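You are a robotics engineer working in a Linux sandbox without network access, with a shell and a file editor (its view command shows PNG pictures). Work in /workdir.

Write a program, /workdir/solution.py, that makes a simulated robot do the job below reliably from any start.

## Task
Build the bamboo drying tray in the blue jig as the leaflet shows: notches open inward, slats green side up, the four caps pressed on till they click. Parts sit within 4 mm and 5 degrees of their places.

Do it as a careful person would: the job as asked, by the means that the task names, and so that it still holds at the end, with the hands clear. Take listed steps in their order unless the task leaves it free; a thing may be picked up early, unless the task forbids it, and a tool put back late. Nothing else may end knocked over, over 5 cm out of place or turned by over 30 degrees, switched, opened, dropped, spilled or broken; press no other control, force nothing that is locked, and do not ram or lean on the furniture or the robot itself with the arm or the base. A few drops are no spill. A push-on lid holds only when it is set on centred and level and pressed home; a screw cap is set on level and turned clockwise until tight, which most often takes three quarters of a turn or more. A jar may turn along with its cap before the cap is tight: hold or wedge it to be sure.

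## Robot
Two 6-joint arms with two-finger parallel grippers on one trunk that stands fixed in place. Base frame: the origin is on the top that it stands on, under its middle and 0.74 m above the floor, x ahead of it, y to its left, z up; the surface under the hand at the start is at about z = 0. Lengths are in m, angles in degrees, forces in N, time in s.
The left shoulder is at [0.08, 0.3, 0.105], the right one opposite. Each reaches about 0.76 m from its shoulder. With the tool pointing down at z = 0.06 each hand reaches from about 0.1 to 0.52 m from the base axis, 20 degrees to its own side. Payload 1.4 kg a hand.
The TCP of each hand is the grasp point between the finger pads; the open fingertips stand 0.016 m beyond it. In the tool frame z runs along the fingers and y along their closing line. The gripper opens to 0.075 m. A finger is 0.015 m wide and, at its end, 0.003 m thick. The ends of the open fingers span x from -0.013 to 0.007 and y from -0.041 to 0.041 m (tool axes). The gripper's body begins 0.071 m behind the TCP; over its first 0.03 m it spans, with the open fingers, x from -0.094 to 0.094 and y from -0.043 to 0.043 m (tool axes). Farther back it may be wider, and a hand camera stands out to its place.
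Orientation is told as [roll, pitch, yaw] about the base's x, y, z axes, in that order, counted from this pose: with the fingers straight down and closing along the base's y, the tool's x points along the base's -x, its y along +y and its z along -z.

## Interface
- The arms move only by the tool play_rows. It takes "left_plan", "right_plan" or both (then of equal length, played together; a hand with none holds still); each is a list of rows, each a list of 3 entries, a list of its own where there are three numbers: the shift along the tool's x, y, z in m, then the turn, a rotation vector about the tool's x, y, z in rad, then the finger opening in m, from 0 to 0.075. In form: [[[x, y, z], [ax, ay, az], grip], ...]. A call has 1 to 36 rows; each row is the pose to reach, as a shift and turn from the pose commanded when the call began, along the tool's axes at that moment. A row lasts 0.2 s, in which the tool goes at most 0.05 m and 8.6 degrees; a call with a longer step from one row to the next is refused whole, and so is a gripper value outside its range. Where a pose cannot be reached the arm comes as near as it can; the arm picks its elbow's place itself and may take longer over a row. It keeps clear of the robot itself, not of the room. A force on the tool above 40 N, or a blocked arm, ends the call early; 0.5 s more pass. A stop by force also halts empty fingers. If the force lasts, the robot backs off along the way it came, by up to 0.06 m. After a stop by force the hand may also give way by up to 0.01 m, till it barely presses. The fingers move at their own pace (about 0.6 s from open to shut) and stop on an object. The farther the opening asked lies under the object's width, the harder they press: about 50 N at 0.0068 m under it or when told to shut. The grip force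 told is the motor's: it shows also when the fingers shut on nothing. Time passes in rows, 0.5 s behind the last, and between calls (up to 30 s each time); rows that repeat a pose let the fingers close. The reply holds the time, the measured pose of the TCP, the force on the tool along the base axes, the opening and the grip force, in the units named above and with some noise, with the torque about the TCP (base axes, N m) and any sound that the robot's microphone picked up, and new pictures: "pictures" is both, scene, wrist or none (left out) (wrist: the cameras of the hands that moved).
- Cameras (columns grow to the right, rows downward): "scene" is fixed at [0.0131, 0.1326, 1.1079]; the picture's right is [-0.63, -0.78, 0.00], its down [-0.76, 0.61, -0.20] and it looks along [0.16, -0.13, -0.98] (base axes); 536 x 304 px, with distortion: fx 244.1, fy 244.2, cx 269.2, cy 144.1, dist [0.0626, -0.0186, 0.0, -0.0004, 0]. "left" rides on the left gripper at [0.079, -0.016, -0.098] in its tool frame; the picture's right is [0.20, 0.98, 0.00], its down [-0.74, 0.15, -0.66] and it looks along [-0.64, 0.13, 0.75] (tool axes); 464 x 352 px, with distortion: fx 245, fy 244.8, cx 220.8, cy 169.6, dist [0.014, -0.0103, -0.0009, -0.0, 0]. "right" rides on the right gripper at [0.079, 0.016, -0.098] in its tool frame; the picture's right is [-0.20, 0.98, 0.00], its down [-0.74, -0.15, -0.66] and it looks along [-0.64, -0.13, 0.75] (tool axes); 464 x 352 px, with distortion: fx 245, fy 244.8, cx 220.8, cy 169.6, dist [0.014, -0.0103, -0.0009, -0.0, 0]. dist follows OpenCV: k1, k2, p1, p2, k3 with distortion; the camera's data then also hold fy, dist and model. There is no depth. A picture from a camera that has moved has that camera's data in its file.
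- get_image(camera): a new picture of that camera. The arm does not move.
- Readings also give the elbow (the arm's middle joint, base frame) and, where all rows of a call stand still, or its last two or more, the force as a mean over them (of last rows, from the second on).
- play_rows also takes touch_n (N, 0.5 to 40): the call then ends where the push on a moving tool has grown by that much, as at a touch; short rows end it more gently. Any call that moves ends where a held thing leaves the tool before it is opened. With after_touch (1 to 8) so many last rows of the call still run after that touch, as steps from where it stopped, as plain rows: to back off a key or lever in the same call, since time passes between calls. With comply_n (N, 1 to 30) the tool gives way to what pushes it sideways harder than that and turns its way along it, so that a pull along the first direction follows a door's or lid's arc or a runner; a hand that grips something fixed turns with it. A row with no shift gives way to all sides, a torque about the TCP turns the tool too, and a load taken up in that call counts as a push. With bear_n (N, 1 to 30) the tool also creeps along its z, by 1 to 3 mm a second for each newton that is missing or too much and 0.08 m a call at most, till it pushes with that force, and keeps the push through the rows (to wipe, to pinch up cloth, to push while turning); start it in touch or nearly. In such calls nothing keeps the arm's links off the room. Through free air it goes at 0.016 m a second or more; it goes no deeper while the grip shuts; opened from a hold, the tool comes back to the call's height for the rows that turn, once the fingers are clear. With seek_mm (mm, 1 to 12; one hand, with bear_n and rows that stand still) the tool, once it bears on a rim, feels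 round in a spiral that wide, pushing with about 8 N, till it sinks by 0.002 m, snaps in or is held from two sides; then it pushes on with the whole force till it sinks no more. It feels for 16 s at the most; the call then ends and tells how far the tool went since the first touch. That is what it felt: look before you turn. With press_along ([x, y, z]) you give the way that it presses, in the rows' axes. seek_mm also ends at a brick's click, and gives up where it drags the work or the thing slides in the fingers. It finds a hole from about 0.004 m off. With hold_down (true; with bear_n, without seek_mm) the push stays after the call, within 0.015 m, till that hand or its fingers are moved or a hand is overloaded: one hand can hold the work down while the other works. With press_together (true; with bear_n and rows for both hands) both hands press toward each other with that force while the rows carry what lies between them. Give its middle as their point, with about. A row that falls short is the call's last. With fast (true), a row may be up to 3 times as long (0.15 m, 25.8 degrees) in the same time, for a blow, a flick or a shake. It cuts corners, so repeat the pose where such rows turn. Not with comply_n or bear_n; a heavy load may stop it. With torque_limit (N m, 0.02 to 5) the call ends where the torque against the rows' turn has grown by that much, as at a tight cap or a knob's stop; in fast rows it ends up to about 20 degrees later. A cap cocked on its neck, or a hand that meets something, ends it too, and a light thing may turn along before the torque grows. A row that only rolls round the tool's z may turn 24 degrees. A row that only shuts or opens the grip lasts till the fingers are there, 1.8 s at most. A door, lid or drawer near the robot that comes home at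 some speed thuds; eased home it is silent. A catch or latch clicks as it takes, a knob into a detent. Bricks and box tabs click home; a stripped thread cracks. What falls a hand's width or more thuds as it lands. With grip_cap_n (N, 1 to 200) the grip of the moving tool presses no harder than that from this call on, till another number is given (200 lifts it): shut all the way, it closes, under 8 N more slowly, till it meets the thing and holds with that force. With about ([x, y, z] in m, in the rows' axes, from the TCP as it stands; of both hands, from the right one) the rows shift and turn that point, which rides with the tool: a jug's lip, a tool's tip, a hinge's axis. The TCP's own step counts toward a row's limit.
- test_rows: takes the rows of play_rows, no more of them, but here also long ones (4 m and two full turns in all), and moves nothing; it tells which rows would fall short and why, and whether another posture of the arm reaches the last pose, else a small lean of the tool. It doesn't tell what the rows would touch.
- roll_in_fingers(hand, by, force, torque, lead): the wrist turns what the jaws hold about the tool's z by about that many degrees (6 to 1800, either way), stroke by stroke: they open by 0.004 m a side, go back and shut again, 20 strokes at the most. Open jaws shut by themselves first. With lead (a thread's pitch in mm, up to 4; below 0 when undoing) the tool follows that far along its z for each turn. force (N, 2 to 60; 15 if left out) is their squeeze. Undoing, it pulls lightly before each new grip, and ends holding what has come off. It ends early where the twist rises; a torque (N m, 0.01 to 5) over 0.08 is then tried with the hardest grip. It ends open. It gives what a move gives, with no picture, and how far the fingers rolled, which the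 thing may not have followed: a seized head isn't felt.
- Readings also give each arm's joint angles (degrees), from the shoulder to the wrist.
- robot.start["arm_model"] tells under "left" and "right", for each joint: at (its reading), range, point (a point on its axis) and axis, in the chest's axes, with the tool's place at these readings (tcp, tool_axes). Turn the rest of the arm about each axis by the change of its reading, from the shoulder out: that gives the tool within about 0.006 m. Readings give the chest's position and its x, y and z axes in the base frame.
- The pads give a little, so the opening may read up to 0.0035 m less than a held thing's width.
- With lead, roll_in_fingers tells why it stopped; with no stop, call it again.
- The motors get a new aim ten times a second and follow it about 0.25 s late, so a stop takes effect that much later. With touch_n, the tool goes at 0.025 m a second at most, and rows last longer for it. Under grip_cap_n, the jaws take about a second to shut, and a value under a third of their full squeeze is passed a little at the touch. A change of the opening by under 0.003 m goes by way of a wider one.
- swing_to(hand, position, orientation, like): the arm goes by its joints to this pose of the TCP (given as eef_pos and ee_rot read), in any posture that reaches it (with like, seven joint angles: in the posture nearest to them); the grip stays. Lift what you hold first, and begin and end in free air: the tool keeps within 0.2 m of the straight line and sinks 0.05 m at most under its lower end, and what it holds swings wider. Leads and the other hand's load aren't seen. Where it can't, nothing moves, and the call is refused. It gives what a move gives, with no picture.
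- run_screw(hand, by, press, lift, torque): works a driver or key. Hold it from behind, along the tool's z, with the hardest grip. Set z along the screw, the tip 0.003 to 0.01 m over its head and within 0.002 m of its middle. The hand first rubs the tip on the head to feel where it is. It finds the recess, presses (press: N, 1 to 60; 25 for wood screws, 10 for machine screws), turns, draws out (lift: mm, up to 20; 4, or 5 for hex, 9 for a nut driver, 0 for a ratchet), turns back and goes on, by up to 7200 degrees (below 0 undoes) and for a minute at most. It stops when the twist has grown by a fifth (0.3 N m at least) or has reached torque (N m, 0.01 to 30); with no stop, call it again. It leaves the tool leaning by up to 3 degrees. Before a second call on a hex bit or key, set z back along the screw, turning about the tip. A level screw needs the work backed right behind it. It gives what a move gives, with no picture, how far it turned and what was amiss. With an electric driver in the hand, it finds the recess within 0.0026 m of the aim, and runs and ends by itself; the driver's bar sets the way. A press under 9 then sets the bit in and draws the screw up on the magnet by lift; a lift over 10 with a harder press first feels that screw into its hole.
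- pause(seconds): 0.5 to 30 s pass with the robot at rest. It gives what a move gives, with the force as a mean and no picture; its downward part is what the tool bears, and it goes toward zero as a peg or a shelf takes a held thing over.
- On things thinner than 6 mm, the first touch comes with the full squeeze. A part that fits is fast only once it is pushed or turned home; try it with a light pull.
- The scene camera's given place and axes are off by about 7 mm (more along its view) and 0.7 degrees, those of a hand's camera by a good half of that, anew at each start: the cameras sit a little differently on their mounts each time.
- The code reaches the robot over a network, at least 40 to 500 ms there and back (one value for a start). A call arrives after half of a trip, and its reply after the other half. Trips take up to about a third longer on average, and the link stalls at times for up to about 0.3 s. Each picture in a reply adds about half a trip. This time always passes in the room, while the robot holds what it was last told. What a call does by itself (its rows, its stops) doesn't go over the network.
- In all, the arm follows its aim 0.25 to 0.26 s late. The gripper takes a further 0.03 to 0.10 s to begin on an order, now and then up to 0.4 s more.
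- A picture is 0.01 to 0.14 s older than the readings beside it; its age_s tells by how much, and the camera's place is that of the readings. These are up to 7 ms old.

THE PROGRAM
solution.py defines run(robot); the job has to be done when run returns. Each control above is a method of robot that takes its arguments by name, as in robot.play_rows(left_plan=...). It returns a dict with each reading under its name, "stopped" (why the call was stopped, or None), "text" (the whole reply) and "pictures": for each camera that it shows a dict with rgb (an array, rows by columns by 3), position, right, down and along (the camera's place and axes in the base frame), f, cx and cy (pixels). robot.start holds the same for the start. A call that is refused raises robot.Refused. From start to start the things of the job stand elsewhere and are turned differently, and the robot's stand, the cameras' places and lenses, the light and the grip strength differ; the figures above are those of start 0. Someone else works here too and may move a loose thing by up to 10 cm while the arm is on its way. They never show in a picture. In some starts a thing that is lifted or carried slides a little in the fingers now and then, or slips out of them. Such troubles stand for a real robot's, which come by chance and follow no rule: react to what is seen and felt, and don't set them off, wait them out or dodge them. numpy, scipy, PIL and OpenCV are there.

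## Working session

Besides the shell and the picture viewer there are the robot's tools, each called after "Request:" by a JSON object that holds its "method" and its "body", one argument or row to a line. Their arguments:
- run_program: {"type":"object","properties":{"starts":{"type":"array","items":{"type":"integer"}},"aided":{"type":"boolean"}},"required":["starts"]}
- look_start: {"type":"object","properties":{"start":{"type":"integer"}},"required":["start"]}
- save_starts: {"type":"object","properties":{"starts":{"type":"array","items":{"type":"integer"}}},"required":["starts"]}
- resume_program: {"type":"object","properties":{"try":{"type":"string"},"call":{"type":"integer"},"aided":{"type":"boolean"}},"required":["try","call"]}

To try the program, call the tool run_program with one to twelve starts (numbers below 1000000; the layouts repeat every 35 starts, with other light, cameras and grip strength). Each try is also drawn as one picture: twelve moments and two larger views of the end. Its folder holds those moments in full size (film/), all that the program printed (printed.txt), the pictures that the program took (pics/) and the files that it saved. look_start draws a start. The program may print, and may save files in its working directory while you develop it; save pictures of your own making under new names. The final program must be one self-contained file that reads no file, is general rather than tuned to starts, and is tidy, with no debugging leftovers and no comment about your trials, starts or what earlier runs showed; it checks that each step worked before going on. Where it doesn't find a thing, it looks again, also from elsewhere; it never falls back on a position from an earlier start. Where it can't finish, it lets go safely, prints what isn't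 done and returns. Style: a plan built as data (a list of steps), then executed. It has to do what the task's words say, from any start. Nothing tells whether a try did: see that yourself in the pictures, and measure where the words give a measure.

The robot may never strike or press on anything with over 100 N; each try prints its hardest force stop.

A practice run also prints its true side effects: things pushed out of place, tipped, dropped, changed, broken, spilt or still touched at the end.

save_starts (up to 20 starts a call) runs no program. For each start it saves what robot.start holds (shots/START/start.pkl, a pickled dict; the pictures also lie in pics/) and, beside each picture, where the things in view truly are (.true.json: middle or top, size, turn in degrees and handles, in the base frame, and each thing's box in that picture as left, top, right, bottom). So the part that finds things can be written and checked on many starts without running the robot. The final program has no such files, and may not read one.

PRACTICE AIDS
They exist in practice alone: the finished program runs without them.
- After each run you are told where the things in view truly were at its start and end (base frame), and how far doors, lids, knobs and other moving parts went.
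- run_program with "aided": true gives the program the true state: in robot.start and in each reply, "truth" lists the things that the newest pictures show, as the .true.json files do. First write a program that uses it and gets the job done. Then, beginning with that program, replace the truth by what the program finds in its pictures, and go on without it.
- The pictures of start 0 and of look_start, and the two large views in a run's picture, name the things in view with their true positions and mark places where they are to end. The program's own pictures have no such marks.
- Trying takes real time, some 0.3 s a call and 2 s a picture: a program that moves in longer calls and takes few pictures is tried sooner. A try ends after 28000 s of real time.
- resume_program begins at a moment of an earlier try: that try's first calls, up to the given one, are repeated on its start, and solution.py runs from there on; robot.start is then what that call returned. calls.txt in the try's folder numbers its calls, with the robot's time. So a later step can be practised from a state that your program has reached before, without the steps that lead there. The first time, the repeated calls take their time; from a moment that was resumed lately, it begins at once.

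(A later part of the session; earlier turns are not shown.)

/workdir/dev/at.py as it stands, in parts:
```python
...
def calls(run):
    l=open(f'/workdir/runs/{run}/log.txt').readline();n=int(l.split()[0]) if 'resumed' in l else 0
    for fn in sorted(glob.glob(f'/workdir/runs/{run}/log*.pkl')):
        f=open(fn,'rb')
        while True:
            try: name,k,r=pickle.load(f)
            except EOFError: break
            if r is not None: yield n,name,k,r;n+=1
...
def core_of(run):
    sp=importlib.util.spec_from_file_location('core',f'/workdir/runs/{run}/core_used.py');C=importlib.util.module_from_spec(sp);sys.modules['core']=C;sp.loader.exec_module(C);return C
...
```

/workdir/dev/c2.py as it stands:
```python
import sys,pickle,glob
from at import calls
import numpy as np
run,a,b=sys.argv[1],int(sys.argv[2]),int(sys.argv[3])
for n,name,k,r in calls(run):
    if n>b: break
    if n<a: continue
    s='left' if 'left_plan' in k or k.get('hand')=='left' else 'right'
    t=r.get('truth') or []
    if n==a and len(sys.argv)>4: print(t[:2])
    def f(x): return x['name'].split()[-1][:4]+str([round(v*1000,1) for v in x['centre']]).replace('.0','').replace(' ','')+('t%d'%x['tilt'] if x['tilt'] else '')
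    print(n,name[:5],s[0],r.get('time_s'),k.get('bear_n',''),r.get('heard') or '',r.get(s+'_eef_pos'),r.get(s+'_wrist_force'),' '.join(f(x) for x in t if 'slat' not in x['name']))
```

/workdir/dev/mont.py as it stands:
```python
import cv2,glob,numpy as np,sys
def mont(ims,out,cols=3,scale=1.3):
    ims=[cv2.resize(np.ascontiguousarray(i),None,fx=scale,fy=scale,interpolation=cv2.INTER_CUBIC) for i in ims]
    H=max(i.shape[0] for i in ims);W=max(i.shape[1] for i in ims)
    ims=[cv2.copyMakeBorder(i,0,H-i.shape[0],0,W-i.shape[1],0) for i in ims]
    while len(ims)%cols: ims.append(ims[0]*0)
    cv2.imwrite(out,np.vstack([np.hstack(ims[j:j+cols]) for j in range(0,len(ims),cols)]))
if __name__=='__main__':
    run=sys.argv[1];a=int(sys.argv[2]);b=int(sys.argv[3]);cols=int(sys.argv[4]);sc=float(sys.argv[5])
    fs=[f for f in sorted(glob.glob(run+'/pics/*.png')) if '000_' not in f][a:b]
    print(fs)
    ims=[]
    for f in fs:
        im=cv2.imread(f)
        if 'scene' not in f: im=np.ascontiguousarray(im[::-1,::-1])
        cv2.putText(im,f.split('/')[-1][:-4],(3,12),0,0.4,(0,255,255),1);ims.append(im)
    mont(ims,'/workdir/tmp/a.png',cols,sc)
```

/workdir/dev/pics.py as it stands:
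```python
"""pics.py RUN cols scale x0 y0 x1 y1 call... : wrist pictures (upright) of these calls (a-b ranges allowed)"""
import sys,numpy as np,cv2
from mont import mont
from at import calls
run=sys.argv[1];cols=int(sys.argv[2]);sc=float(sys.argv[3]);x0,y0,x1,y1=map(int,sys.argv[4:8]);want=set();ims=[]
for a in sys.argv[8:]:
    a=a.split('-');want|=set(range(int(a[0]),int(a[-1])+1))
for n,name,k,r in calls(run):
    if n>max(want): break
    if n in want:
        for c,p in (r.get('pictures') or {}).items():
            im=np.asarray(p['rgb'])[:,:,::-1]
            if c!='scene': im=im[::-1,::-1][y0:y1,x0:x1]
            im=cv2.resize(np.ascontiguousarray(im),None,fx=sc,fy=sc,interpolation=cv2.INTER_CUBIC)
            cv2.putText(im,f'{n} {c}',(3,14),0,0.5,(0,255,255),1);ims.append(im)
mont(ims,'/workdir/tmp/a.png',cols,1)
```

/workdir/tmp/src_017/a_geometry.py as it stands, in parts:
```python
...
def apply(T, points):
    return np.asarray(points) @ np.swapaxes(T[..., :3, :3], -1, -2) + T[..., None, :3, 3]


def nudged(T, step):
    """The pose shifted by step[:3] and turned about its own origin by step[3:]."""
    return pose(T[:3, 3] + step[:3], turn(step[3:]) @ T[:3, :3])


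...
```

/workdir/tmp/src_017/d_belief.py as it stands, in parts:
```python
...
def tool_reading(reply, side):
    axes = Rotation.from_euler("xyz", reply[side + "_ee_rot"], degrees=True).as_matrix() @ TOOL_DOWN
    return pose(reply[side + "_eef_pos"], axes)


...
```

```bash
cd /workdir; grep -v "settle\|try \|look \|STOP" runs/017_start35/log.txt | awk '$1>=105 && $1<480' | awk '/trial/{ if (c[$1]++<2) print; next} {print}' | cut -c1-170 | head -130; cd dev; python3 c2.py 017_start35 107 400 | awk '{for(i=1;i<=NF;i++) if ($i ~ /^rail.*t1/) {if ($i!=p) print $1,$i; p=$i}}'; python3 pics.py 017_start35 3 1.3 0 0 464 352 107-112
```

```text
 105    488   714| PRINT While trying to fit the rail at x = -0.072, y = +0.000 of the jig: the rail has slipped out of the fingers
 112    516   780|   trial rail 3 0.23 [-0.083  0.01  -0.   ] -177 1
 112    516   780|   trial rail 2 0.22 [-0.09   0.024  0.   ] 6 1
 122    588   923|   trial rail 1 0.2 [-0.074 -0.08   0.023] 8 1
 122    588   923|   trial rail 2 0.19 [-0.074 -0.08   0.023] 8 1
 142    726  1183|   trial rail 3 0.33 [-0.082 -0.091  0.035] 11 1
 142    726  1183|   trial rail 2 0.27 [-0.078 -0.083  0.031] -171 1
 161    860  1422|   trial rail 2 0.15 [-0.07  -0.08   0.023] -172 1
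 161    860  1422|   trial rail 2 0.14 [-0.07  -0.08   0.023] 8 1
 182   1002  1663|   trial rail 0 -0.07 [-0.198 -0.188  0.   ] 48 1
 182   1002  1663|   trial rail 0 -0.07 [-0.214 -0.172  0.   ] 38 1
 202   1132  1883|   trial rail 2 0.04 [-0.074 -0.084  0.023] -170 1
 202   1132  1883|   trial rail 2 0.03 [-0.074 -0.084  0.023] 10 1
 221   1264  2112|   trial rail 2 0.32 [ 0.091  0.012 -0.   ] -91 1
 221   1264  2112|   trial rail 2 0.27 [-0.082 -0.13   0.   ] 14 1
 240   1396  2329|   trial rail 2 0.14 [-0.067 -0.087  0.026] -170 1
 240   1396  2329|   trial rail 0 0.14 [-0.07  -0.084  0.023] 8 1
 259   1531  2553|   trial rail 1 0.26 [0.067 0.015 0.031] 91 1
 259   1531  2553|   trial rail 2 0.21 [0.064 0.011 0.033] -88 1
 278   1662  2757|   trial rail 3 0.38 [-0.07  -0.094  0.028] 13 1
 278   1662  2757|   trial rail 2 0.36 [-0.064 -0.092  0.025] -168 1
 299   1804  2966|   trial rail 3 0.35 [-0.024 -0.074  0.044] 6 1
 299   1804  2966|   trial rail 3 0.2 [-0.027 -0.072  0.036] -175 1
 318   1940  3194|   trial rail 3 0.27 [-0.041 -0.09   0.027] 13 1
 318   1940  3194|   trial rail 2 0.26 [-0.041 -0.086  0.026] -168 1
 338   2070  3424|   trial rail 3 0.39 [-0.077 -0.092  0.027] 11 1
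 338   2070  3424|   trial rail 2 0.35 [-0.073 -0.089  0.017] -170 1
 360   2217  3657|   trial rail 3 0.12 [-0.073 -0.088  0.025] 9 1
 360   2217  3657|   trial rail 3 0.12 [-0.074 -0.088  0.025] -170 1
 378   2342  3885|   trial rail 3 0.26 [-0.063 -0.077  0.035] -176 1
 378   2342  3885|   trial rail 2 0.25 [-0.058 -0.07   0.024] -176 1
 396   2464  4109|   trial rail 3 0.51 [-0.034 -0.085  0.035] 12 1
 396   2464  4109|   FOUND
 396   2464  4109|   trial rail 2 0.37 [-0.044 -0.092  0.027] -167 0
 396   2464  4111| fit the rail at x = -0.072, y = +0.000 of the jig: hand over right cost 1.1 form 3 tilt 20 at 0.112 opening 0.035 from [-0.036 -0.085  0.038]
 397   2500  4150| PRINT While trying to fit the rail at x = -0.072, y = +0.000 of the jig: the rail lies otherwise than it did
 397   2500  4151| fit the rail at x = -0.072, y = +0.000 of the jig: hand over right cost 0.5 form 3 tilt 0 at 0.020 opening 0.035 from [-0.045 -0.083  0.038]
 399   2508  4163|    ends [0.52 0.52]
 399   2508  4163| PRINT While trying to fit the rail at x = -0.072, y = +0.000 of the jig: the rail lies otherwise than it did
 399   2508  4164| fit the rail at x = -0.072, y = +0.000 of the jig: hand over right cost 0.4 form 3 tilt 0 at 0.020 opening 0.035 from [-0.043 -0.083  0.04 ]
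 401   2517  4175|    ends [0.67 0.68]
 401   2517  4175| PRINT While trying to fit the rail at x = -0.072, y = +0.000 of the jig: the rail lies otherwise than it did
 401   2517  4175| fit the rail at x = -0.072, y = +0.000 of the jig: hand over right cost 0.4 form 3 tilt 0 at 0.020 opening 0.035 from [-0.044 -0.082  0.043]
 403   2525  4187|    ends [0.7  0.75]
 403   2525  4187| PRINT While trying to fit the rail at x = -0.072, y = +0.000 of the jig: the rail lies otherwise than it did
 403   2525  4188| fit the rail at x = -0.072, y = +0.000 of the jig: hand over right cost 0.4 form 3 tilt 0 at -0.020 opening 0.035 from [-0.044 -0.081  0.045]
 405   2533  4199|    ends [0.75 0.69]
 406   2538  4204|   at grasp [ 0.2  0.3  1.1  0.1 -0.2  0.1]
 407   2540  4206|   width 0.0214
 408   2542  4212|    in hand [ 0.5  0.  -4.4  0.1  2.2  0.1]
 408   2542  4212| PRINT While trying to fit the rail at x = -0.072, y = +0.000 of the jig: the rail does not sit in the fingers as it was taken
 410   2551  4224|    in hand [ 0.2  0.1 -0.3  0.2  0.1 -0. ]
 411   2556  4234|    in hand [ 0.1 -0.  -0.1  0.1  0.  -0. ]
 411   2556  4234|   laid [[2.0, -0.2, 5.0], [2.0, -0.6, 2.4]]
 413   2561  4240| fit the rail at x = -0.072, y = +0.000 of the jig: hand over right cost 0.3 form 3 tilt 20 at 0.005 opening 0.035 from [ 0.088 -0.224  0.   ]
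 415   2571  4251|    ends [0.85 0.83]
 416   2576  4255|   at grasp [ 2.1 -0.6  0.8  0.  -0.4 -0.1]
 417   2577  4257|   width 0.0211
 418   2580  4261|    in hand [-3.4 -0.1  4.  -0.3  0.2 -0.2]
 418   2580  4261| PRINT While trying to fit the rail at x = -0.072, y = +0.000 of the jig: the rail does not sit in the fingers as it was taken
 420   2587  4273|    in hand [-0.1 -0.   0.1  0.   0.  -0. ]
 421   2592  4280|    in hand [-0.2 -0.   0.1  0.   0.2 -0. ]
 421   2592  4280|   laid [[0.2, 0.6, -0.6], [0.3, 1.3, 1.0]]
 423   2596  4285| fit the rail at x = -0.072, y = +0.000 of the jig: hand over right cost 0.4 form 3 tilt 10 at -0.019 opening 0.035 from [ 0.098 -0.225 -0.   ]
 425   2606  4294|    ends [0.85 0.85]
 426   2610  4298|   at grasp [ 2.1 -0.1  2.1 -0.1 -0.3 -0.1]
 427   2613  4300|   at grasp again [ 1.5  0.3 -0.3 -0.1 -0.4 -0.1]
 428   2614  4302|   width 0.0215
 429   2617  4306|    in hand [-0.3 -0.1 -0.2 -0.1  0.2 -0. ]
 429   2617  4306|   meeting 0.09308823812227734 [[-0.93, -0.18, 0.33, 0.02], [0.32, 0.05, 0.95, 0.09], [-0.19, 0.98, 0.01, 0.22], [0.0, 0.0, 0.0, 1.0]] [[-0.98, 0.0, 0.1
 430   2625  4319|    in hand [-0.  0.  0.  0.  0.  0.]
 436   2656  4364|   width 0.0212
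 442   2681  4398|    in hand [-1.3  0.4  3.3 -0.3 -0.4  0.1]
 443   2688  4407|    in hand [-0.   0.  -0.  -0.1  0.1  0. ]
 443   2688  4407|   laid [[-2.6, -0.5, -1.0], [1.7, -0.4, -0.7]]
 445   2693  4415| fit the rail at x = -0.072, y = +0.000 of the jig: fit left cost 0.5 form 0 tilt 20 at -0.075 opening 0.035 from [ 0.241  0.2   -0.   ]
 447   2703  4428|    ends [0.56 0.69]
 447   2703  4428| PRINT While trying to fit the rail at x = -0.072, y = +0.000 of the jig: the rail lies otherwise than it did
 447   2703  4428| fit the rail at x = -0.072, y = +0.000 of the jig: fit left cost 3.7 form 0 tilt 10 at 0.019 opening 0.035 from [ 0.241  0.2   -0.001]
 450   2721  4447|    ends [0.63 0.48]
 451   2726  4452|   at grasp [ 1.2 -0.8  0.  -0.  -0.3  0.2]
 452   2728  4454|   width 0.0214
 453   2731  4460|    in hand [-0.7  0.1 -0.   0.2  0.1  0.2]
 455   2742  4478|    in hand [ 0.1  0.1  1.7 -0.1 -2.2 -0.3]
 455   2742  4478|   steady None
 456   2748  4487|    in hand [ 0.  -0.  -0.   0.   0.1 -0. ]
 456   2748  4487|   miss [[-1.1, -0.3, -2.1], [-1.0, -0.3, -3.5]]
 457   2752  4493|   miss [[0.1, -1.0, -3.2], [0.2, -0.9, -3.3]]
 458   2756  4499|   miss [[-0.7, -1.1, -0.2], [-0.1, -1.1, 0.0]]
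 459   2760  4506|   miss [[0.1, -0.5, -1.1], [0.4, -0.5, -1.8]]
 460   2764  4515|    in hand [ 0.  -0.  -0.1  0.  -0.1 -0. ]
 460   2764  4515|   down 32 [[-0.3, -3.0, 34.8], [-1.1, -2.9, 41.1]]
 461   2768  4523|    in hand [-0. -0.  0.  0. -0. -0.]
 461   2768  4523|   miss [[-0.0, 0.5, 1.5], [0.1, 0.5, 0.6]]
 462   2772  4532|    in hand [ 0.  -0.  -0.1  0.  -0.2 -0. ]
 462   2772  4532|   down 32 [[-0.2, -2.2, 35.0], [-0.2, -2.1, 41.2]]
 463   2777  4540|    in hand [-0.   0.  -0.   0.  -0.1 -0. ]
 463   2777  4540|   miss [[-0.1, 0.5, 0.9], [-0.5, 0.5, 1.8]]
 464   2781  4549|    in hand [-0.   0.   0.1  0.   0.2 -0. ]
 464   2781  4549|   down 32 [[0.1, 0.6, 33.5], [-1.0, 0.6, 31.4]]
 465   2786  4558|    in hand [ 0. -0. -0.  0.  0. -0.]
 465   2786  4558|   down 16 [[-0.2, 1.0, 12.7], [0.2, 1.1, 10.2]]
 466   2791  4570|    in hand [-0.   0.  -0.   0.   0.1 -0. ]
 466   2791  4570|   down -2.5 [[0.2, -0.2, -0.3], [0.4, -0.2, 0.2]]
 468   2795  4576|   result True [[0.5, -0.2, 0.0], [0.5, -0.2, 0.0]]
 470   2804  4585|   result True [[-0.1, -0.2, -0.0], [0.4, -0.2, -0.0]]
 470   2804  4585| STEP 6 check the rails
 473   2818  4601| Traceback (most recent call last):
 473   2818  4601| END
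107 rail[189,-185,59]t176
220 rail[190,-185,59]t176
274 rail[190,-184,59]t176
```

View /workdir/tmp/a.png

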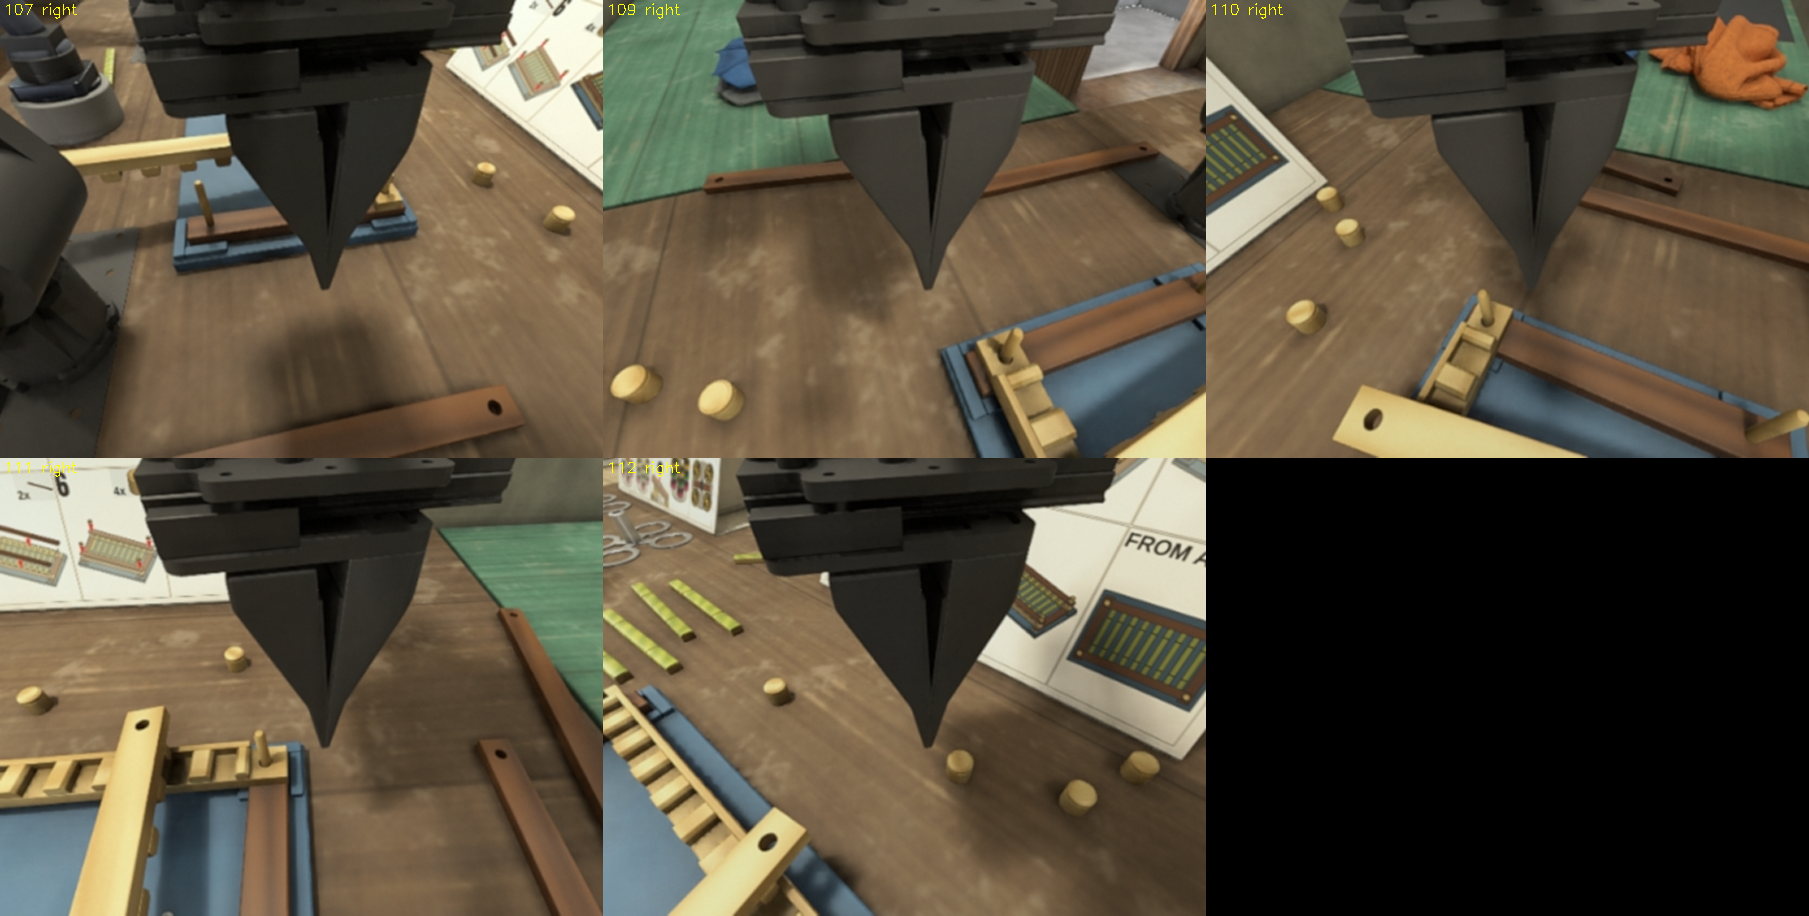

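```bash
cd /workdir/dev; cat > q1.py <<'EOF'
from at import *
run='017_start35';C=core_of(run)
for n,name,k,r in calls(run):
    if n==102: T0=C.tool_reading(r,'right')
    if n==103:
        print(r['text'][:300])
        for i,row in enumerate(k['right_plan']):
            T=T0@C.nudged(np.eye(4),np.r_[row[0],row[1]])
            tail=C.apply(T,[[0.26,0,0.013]])[0]
            print(i+1,T[:3,3].round(3),tail.round(3),np.linalg.norm(tail[:2]-[0.06,-0.3]).round(3),np.linalg.norm(tail[:2]).round(3))
        break
EOF
python3 q1.py; cat ../tmp/p1?.txt | grep 017; ls ../runs/017_start35/film; python3 pics.py 017_start35 4 1 0 0 464 352 113-135
```

```text
time_s: 485.6
left_eef_pos: [0.262, 0.2991, 0.2098]
left_ee_rot: [-0.1, -25.0, -0.2]
left_wrist_force: [-0.6, 0.3, -1.8]
left_moment: [-0.02, -0.01, 0.0]
left_gripper_width: 0.0
left_grasp_force: 38.1
left_joint angles: [0.2, -24.8, 0.0, 104.8, 75.0, 90.0, 0.0]
left_elbow: [-0.0304, 0.2995, 0.3457]

1 [ 0.162 -0.222  0.093] [0.153 0.038 0.081] 0.35 0.158
2 [ 0.163 -0.222  0.103] [0.153 0.038 0.091] 0.35 0.158
3 [ 0.163 -0.222  0.112] [0.153 0.038 0.101] 0.35 0.158
4 [ 0.163 -0.222  0.112] [0.153 0.038 0.101] 0.35 0.158
5 [ 0.169 -0.219  0.113] [0.132 0.038 0.103] 0.346 0.137
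6 [ 0.176 -0.216  0.113] [0.111 0.036 0.106] 0.34 0.117
7 [ 0.183 -0.214  0.114] [0.092 0.03  0.108] 0.331 0.096
8 [ 0.19  -0.211  0.114] [0.073 0.021 0.11 ] 0.321 0.076
9 [ 0.197 -0.209  0.114] [0.056 0.01  0.112] 0.31 0.056
10 [ 0.204 -0.207  0.115] [ 0.04  -0.005  0.114] 0.296 0.04
11 [ 0.211 -0.205  0.115] [ 0.026 -0.021  0.116] 0.281 0.034
12 [ 0.219 -0.203  0.115] [ 0.015 -0.04   0.118] 0.264 0.043
13 [ 0.226 -0.201  0.115] [ 0.006 -0.061  0.119] 0.245 0.061
14 [ 0.233 -0.199  0.115] [-0.    -0.084  0.12 ] 0.225 0.084
15 [ 0.241 -0.197  0.116] [-0.004 -0.108  0.121] 0.203 0.108
16 [ 0.248 -0.195  0.116] [-0.005 -0.133  0.122] 0.179 0.133
17 [ 0.256 -0.194  0.116] [-0.002 -0.159  0.123] 0.154 0.159
18 [ 0.263 -0.192  0.116] [ 0.003 -0.185  0.123] 0.128 0.185
19 [ 0.271 -0.191  0.116] [ 0.011 -0.212  0.123] 0.101 0.212
20 [ 0.278 -0.19   0.116] [ 0.023 -0.238  0.123] 0.072 0.239
21 [ 0.286 -0.188  0.116] [ 0.037 -0.264  0.123] 0.042 0.267
22 [ 0.294 -0.187  0.116] [ 0.055 -0.289  0.122] 0.012 0.295
23 [ 0.302 -0.186  0.116] [ 0.075 -0.313  0.121] 0.02 0.322
24 [ 0.309 -0.185  0.116] [ 0.097 -0.336  0.12 ] 0.052 0.35
25 [ 0.317 -0.184  0.115] [ 0.123 -0.357  0.119] 0.085 0.378
26 [ 0.325 -0.183  0.115] [ 0.15  -0.376  0.118] 0.118 0.405
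27 [ 0.333 -0.182  0.115] [ 0.18  -0.393  0.116] 0.152 0.432
28 [ 0.341 -0.182  0.115] [ 0.211 -0.408  0.114] 0.185 0.459
29 [ 0.348 -0.181  0.114] [ 0.244 -0.42   0.112] 0.219 0.485
30 [ 0.356 -0.181  0.114] [ 0.278 -0.429  0.11 ] 0.253 0.511
31 [ 0.364 -0.18   0.114] [ 0.313 -0.435  0.108] 0.287 0.536
32 [ 0.372 -0.18   0.113] [ 0.349 -0.439  0.105] 0.32 0.56
33 [ 0.38  -0.179  0.113] [ 0.384 -0.439  0.103] 0.353 0.584
34 [ 0.388 -0.179  0.113] [ 0.42  -0.437  0.1  ] 0.385 0.606
35 [ 0.388 -0.179  0.113] [ 0.42  -0.437  0.1  ] 0.385 0.606
36 [ 0.388 -0.179  0.102] [ 0.42  -0.437  0.09 ] 0.385 0.606
017_start55 79
017_start45 70
017_start62 19
017_start43 48
017_start54 51
017_start60 48
00_0s.png
01_47s.png
02_111s.png
03_230s.png
04_371s.png
05_622s.png
06_1002s.png
07_1242s.png
08_1569s.png
09_1940s.png
10_2392s.png
11_2818s.png
```

View /workdir/tmp/a.png

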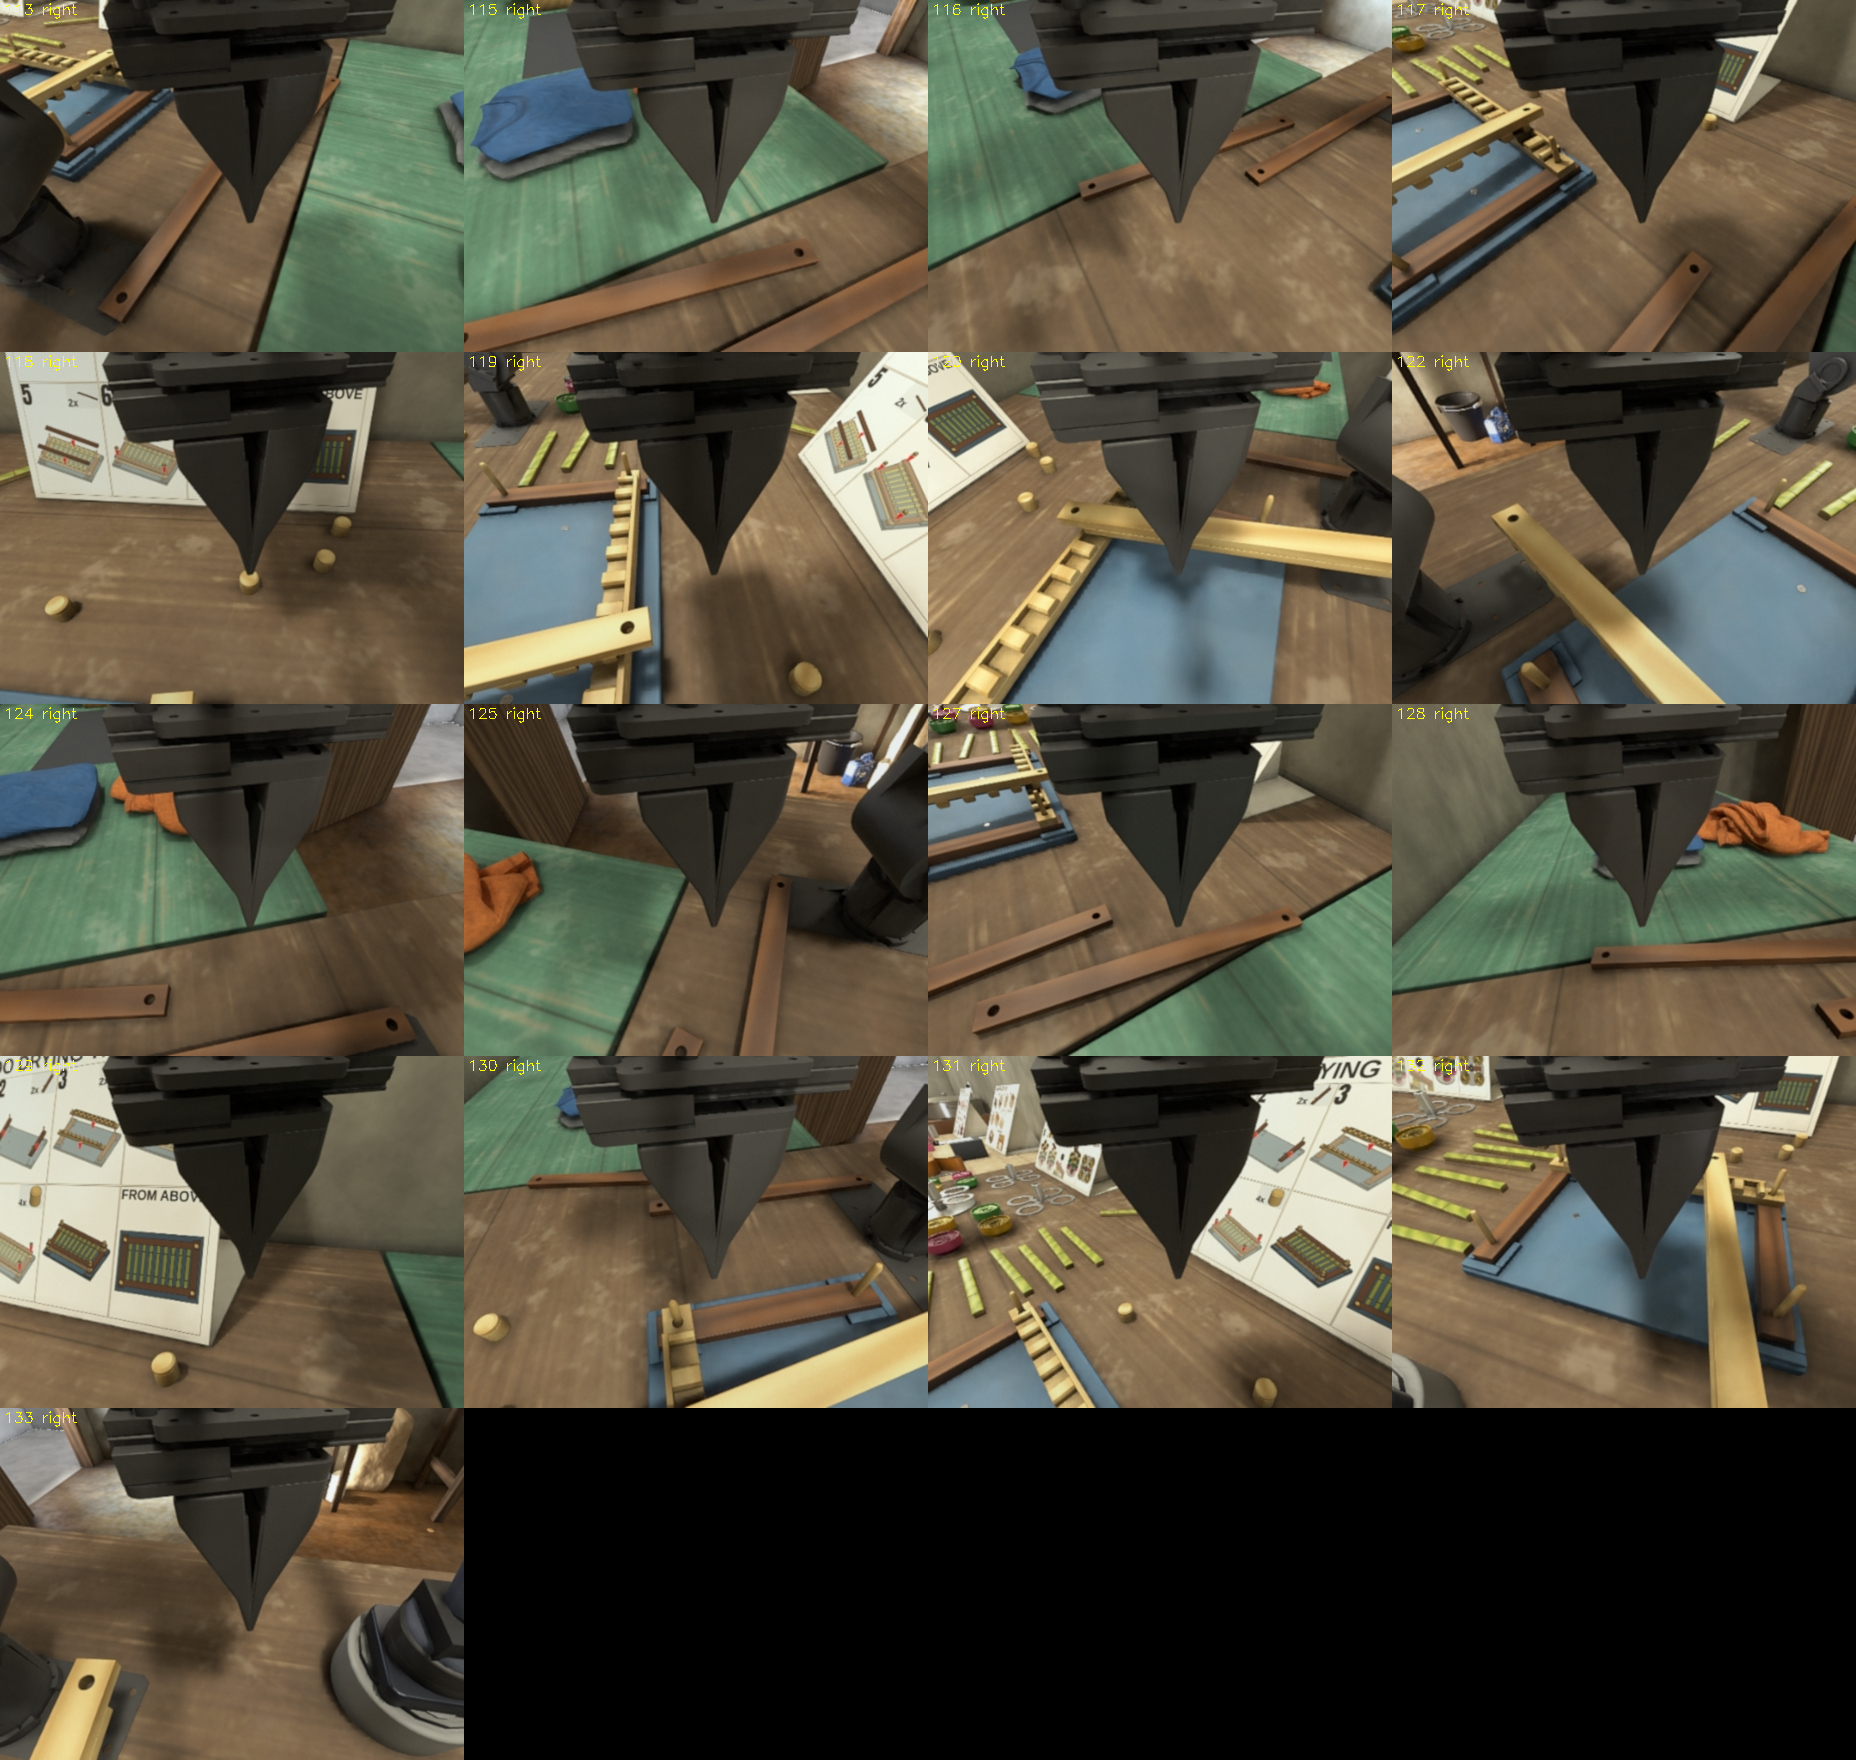

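```bash
cd /workdir; grep -v "settle\|try \|look \|STOP\|trial" runs/017_start43/log.txt | awk '$1>=93 && $1<185' | cut -c1-200; cd dev; python3 c2.py 017_start43 93 114 | cut -c1-250
```

```text
  93    427   576|   result True [[0.8, -0.6, 0.0], [1.0, -0.6, 0.0]]
  93    427   576| STEP 5 fit the rail at x = -0.072, y = +0.000 of the jig
  93    427   577| fit the rail at x = -0.072, y = +0.000 of the jig: fit right cost 2.8 form 0 tilt 10 at 0.019 opening 0.035 from [ 0.02  -0.196 -0.   ]
  95    437   589|    ends [0.82 0.64]
  96    442   594|   at grasp [ 0.3 -0.1  1.5  0.1 -0.4 -0.1]
  97    444   597|   width 0.0213
  98    446   602|    in hand [-0.2 -0.2 -0.5  0.   0.   0. ]
 100    449   606| PRINT While trying to fit the rail at x = -0.072, y = +0.000 of the jig: the right arm was stopped: stopped in row 8 (right hand): the held thing left the tool; the commanded pose i
 101    451   608| PRINT While trying to fit the rail at x = -0.072, y = +0.000 of the jig: the rail has slipped out of the fingers
 108    482   663|   FOUND
 108    482   664| fit the rail at x = -0.072, y = +0.000 of the jig: fit right cost 2.8 form 0 tilt 10 at 0.019 opening 0.035 from [ 0.021 -0.193  0.   ]
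 110    513   692|    ends [0.82 0.63]
 111    518   697|   at grasp [ 1.8 -0.1  2.4 -0.1 -0.5  0.2]
 112    520   699|   at grasp again [ 0.9 -0.4  0.3 -0.2 -0.5 -0.1]
 113    522   702|   width 0.0212
 114    524   707|    in hand [-0.4 -0.2 -0.3 -0.   0.   0. ]
 116    532   719| PRINT While trying to fit the rail at x = -0.072, y = +0.000 of the jig: the right arm was stopped: stopped in row 29 (right hand): the held thing left the tool; the commanded pose 
 117    534   720| PRINT While trying to fit the rail at x = -0.072, y = +0.000 of the jig: the rail has slipped out of the fingers
 123    564   778|   FOUND
 123    564   779| fit the rail at x = -0.072, y = +0.000 of the jig: hand over right cost 0.4 form 3 tilt 10 at 0.004 opening 0.035 from [-0.034 -0.092  0.023]
 126    608   821|    ends [0.88 0.87]
 127    613   826|   at grasp [ 0.4  0.2  0.2  0.  -0.  -0.1]
 128    614   829|   width 0.0214
 129    617   835|    in hand [-2.1 -0.2  0.6  0.2  0.1 -0.1]
 129    617   835|   meeting 0.2540586419753083 [[1.0, 0.0, -0.04, 0.03], [0.04, 0.03, 1.0, 0.17], [0.0, -1.0, 0.03, 0.2], [0.0, 0.0, 0.0, 1.0]] [[-0.94, 0.0, 0.34, -0.06], [0.0, 1.0, 0.0, 0.0], [-0.3
 131    620   840| PRINT While trying to fit the rail at x = -0.072, y = +0.000 of the jig: the right arm was stopped: stopped in row 8 (right hand): the held thing left the tool; the commanded pose i
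 132    622   841| PRINT While trying to fit the rail at x = -0.072, y = +0.000 of the jig: the rail has slipped out of the fingers
 141    663   918|   FOUND
 141    663   920| fit the rail at x = -0.072, y = +0.000 of the jig: hand over right cost 0.5 form 3 tilt 10 at 0.019 opening 0.031 from [-0.051 -0.091  0.022]
 143    706   960|    ends [0.75 0.89]
 143    706   960| PRINT While trying to fit the rail at x = -0.072, y = +0.000 of the jig: the rail lies otherwise than it did
 143    706   962| fit the rail at x = -0.072, y = +0.000 of the jig: hand over right cost 0.5 form 3 tilt 10 at -0.019 opening 0.031 from [-0.051 -0.091  0.022]
 145    715   972|    ends [0.9  0.91]
 146    720   977|   at grasp [-0.4 -0.2  0.4  0.1 -0.1 -0.1]
 147    721   979|   width 0.0213
 148    724   985|    in hand [-0.3 -0.1 -0.3 -0.2 -0.1 -0.1]
 148    724   985|   meeting 0.1191628086419751 [[-0.99, -0.11, 0.1, -0.01], [0.1, 0.01, 0.99, 0.17], [-0.11, 0.99, 0.0, 0.18], [0.0, 0.0, 0.0, 1.0]] [[0.94, -0.0, -0.34, 0.04], [-0.0, -1.0, 0.0, -0.0
 150    735  1005|    in hand [-0.1 -0.1  0.5 -0.4 -0.2 -0. ]
 155    760  1049|   width 0.0209
 161    786  1098|    in hand [ 0.9 -0.2  0.3 -0.3  0.   0. ]
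 162    791  1107|    in hand [-0.   0.  -0.1  0.   0.  -0. ]
 162    791  1107|   laid [[0.8, 0.6, 0.0], [-0.5, 0.4, 1.1]]
 164    795  1114| fit the rail at x = -0.072, y = +0.000 of the jig: fit right cost 3.8 form 0 tilt 0 at -0.019 opening 0.035 from [-0.119  0.33   0.   ]
 167    813  1135|    ends [0.6  0.82]
 167    813  1135| PRINT While trying to fit the rail at x = -0.072, y = +0.000 of the jig: the rail lies otherwise than it did
 167    813  1135| fit the rail at x = -0.072, y = +0.000 of the jig: fit right cost 0.7 form 0 tilt 10 at 0.091 opening 0.035 from [-0.118  0.329 -0.   ]
 169    824  1148|    ends [0.8  0.67]
 170    828  1153|   at grasp [-0.2  0.5  1.2  0.3 -0.2  0.1]
 171    830  1155|   width 0.0214
 172    833  1159|    in hand [-0.4 -0.1  0.3 -0.1  0.   0. ]
 173    838  1172|    in hand [-0.3 -0.2  0.5 -0.1  2.5 -0.1]
 173    838  1172|   steady None
 174    845  1182|    in hand [-0. -0. -0. -0.  0. -0.]
 174    845  1182|   miss [[-0.2, -1.6, -2.2], [-0.6, -1.6, -0.5]]
 175    849  1189|   miss [[-0.7, -1.0, -1.4], [-0.7, -1.0, -0.2]]
 176    853  1195|   miss [[-1.3, -0.5, -1.5], [-1.0, -0.5, -1.0]]
 177    857  1201|   miss [[0.3, 0.0, -0.2], [0.2, 0.0, -0.1]]
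 178    861  1209|    in hand [ 0.  0. -0. -0.  0. -0.]
 178    861  1209|   down 32 [[1.0, -0.2, 32.0], [1.1, -0.2, 32.6]]
 179    866  1218|    in hand [-0. -0.  0. -0. -0. -0.]
 179    866  1218|   down 16 [[0.9, -0.0, 17.1], [0.6, -0.0, 16.8]]
 180    871  1228|    in hand [ 0. -0. -0. -0.  0. -0.]
 180    871  1228|   down -2.5 [[1.4, 0.1, 0.1], [1.2, 0.1, 0.1]]
 182    875  1234|   result True [[0.8, 0.2, 0.0], [1.0, 0.2, 0.0]]
 184    884  1244|   result True [[1.0, 0.3, -0.0], [1.0, 0.3, -0.0]]
 184    884  1244| STEP 6 check the rails
93 play_ r 427.3   [0.3522, -0.2127, 0.1673] [-0.6, -0.9, -2.0] batt[332,-73,40] rail[350,-400,9] stri[376,-505,5] batt[332,-338,40] rail[404,-206,35] stri[300,-551,5] cap[537,-397,10]
94 play_ r 432.2   [0.3711, -0.403, 0.0617] [-1.4, -0.7, 1.0] batt[332,-73,40] rail[350,-400,9] stri[376,-505,5] batt[332,-338,40] rail[404,-206,35] stri[300,-551,5] cap[537,-397,10]
95 play_ r 437.0   [0.3704, -0.4037, 0.0374] [-1.7, -0.1, 0.1] batt[332,-73,40] rail[350,-400,9] stri[376,-505,5] batt[332,-338,40] rail[404,-206,35] stri[300,-551,5] cap[537,-397,10]
96 play_ r 441.8   [0.3698, -0.4036, 0.0181] [-1.6, 0.0, 0.2] batt[332,-73,40] rail[350,-400,9] stri[376,-505,5] batt[332,-338,40] rail[404,-206,35] stri[300,-551,5] cap[537,-397,10]
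97 play_ r 443.5   [0.3698, -0.4035, 0.0181] [0.1, 0.8, 0.7] batt[332,-73,40] rail[350,-400,9] stri[376,-505,5] batt[332,-338,40] rail[404,-206,35] stri[300,-551,5] cap[537,-397,10]
98 play_ r 446.0   [0.3683, -0.4022, 0.0371] [1.2, -0.2, -1.6] batt[332,-73,40] rail[348,-400,28]t1 stri[376,-505,5] batt[332,-338,40] rail[404,-206,35] stri[300,-551,5] cap[537,-397,10]
99 play_ r 448.5   [0.3703, -0.403, 0.1005] [-0.1, 0.7, -0.7] batt[332,-73,40] rail[352,-398,9] stri[376,-505,5] batt[332,-338,40] rail[404,-206,35] stri[300,-551,5] cap[537,-397,10]
100 swing r 449.4   [0.3703, -0.403, 0.1005] [-0.5, 1.2, -0.2] batt[332,-73,40] rail[352,-398,9] stri[376,-505,5] batt[332,-338,40] rail[404,-206,35] stri[300,-551,5] cap[537,-397,10]
101 play_ r 450.8   [0.3717, -0.4032, 0.1003] [2.3, -1.8, 0.9] batt[332,-73,40] rail[352,-398,9] stri[376,-505,5] batt[332,-338,40] rail[404,-206,35] stri[300,-551,5] cap[537,-397,10]
102 play_ r 454.1   [0.2067, -0.4175, 0.1082] [1.6, -1.4, 2.1] batt[332,-73,40] rail[352,-398,9] stri[376,-505,5] batt[332,-338,40] rail[404,-206,35] stri[300,-551,5] cap[537,-397,10]
103 play_ r 459.5   [0.3356, -0.533, 0.1102] [-2.6, 1.9, -1.9] batt[332,-73,40] rail[352,-398,9] stri[376,-505,5] batt[332,-338,40] rail[404,-206,35] stri[300,-551,5] cap[537,-397,10]
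104 play_ r 467.6   [0.4686, -0.4217, 0.106] [3.8, -2.9, 1.1] batt[332,-73,40] rail[352,-398,9] stri[376,-505,5] batt[332,-338,40] rail[404,-206,35] stri[300,-551,5] cap[537,-397,10]
105 play_ r 468.8   [0.4686, -0.4216, 0.106] [5.1, -2.3, 1.0] batt[332,-73,40] rail[352,-398,9] stri[376,-505,5] batt[332,-338,40] rail[404,-206,35] stri[300,-551,5] cap[537,-397,10]
106 play_ r 472.2   [0.3649, -0.3428, 0.1083] [2.4, -0.6, -0.3] batt[332,-73,40] rail[352,-398,9] stri[376,-505,5] batt[332,-338,40] rail[404,-206,35] stri[300,-551,5] cap[537,-397,10]
107 play_ r 477.5   [0.3519, -0.3815, 0.1069] [3.3, -1.1, 1.2] batt[332,-73,40] rail[352,-398,9] stri[376,-505,5] batt[332,-338,40] rail[404,-206,35] stri[300,-551,5] cap[537,-397,10]
108 play_ r 482.5   [0.359, -0.2582, 0.1083] [1.5, -0.5, 0.9] batt[332,-73,40] rail[352,-398,9] stri[376,-505,5] batt[332,-338,40] rail[404,-206,35] stri[300,-551,5] cap[537,-397,10]
109 play_ r 508.0   [0.3721, -0.3975, 0.0615] [0.1, 0.4, 2.4] batt[332,-73,40] rail[352,-398,9] stri[376,-505,5] batt[332,-338,40] rail[404,-206,35] stri[300,-551,5] cap[537,-397,10]
110 play_ r 512.8   [0.372, -0.4004, 0.0379] [1.8, 0.5, -0.1] batt[332,-73,40] rail[352,-398,9] stri[376,-505,5] batt[332,-338,40] rail[404,-206,35] stri[300,-551,5] cap[537,-397,10]
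111 play_ r 517.7   [0.3724, -0.4003, 0.019] [0.6, 0.3, 0.9] batt[332,-73,40] rail[352,-398,9] stri[376,-505,5] batt[332,-338,40] rail[404,-206,35] stri[300,-551,5] cap[537,-397,10]
112 play_ r 520.1   [0.3715, -0.4005, 0.0169] [-1.0, 0.1, 1.0] batt[332,-73,40] rail[352,-398,9] stri[376,-505,5] batt[332,-338,40] rail[404,-206,35] stri[300,-551,5] cap[537,-397,10]
113 play_ r 521.8   [0.3714, -0.4002, 0.0168] [-1.4, -0.4, 1.0] batt[332,-73,40] rail[352,-398,9] stri[376,-505,5] batt[332,-338,40] rail[404,-206,35] stri[300,-551,5] cap[537,-397,10]
114 play_ r 524.3   [0.3694, -0.3992, 0.0345] [0.3, 0.2, -2.1] batt[332,-73,40] rail[349,-397,26]t1 stri[376,-505,5] batt[332,-338,40] rail[404,-206,35] stri[300,-551,5] cap[537,-397,10]
```

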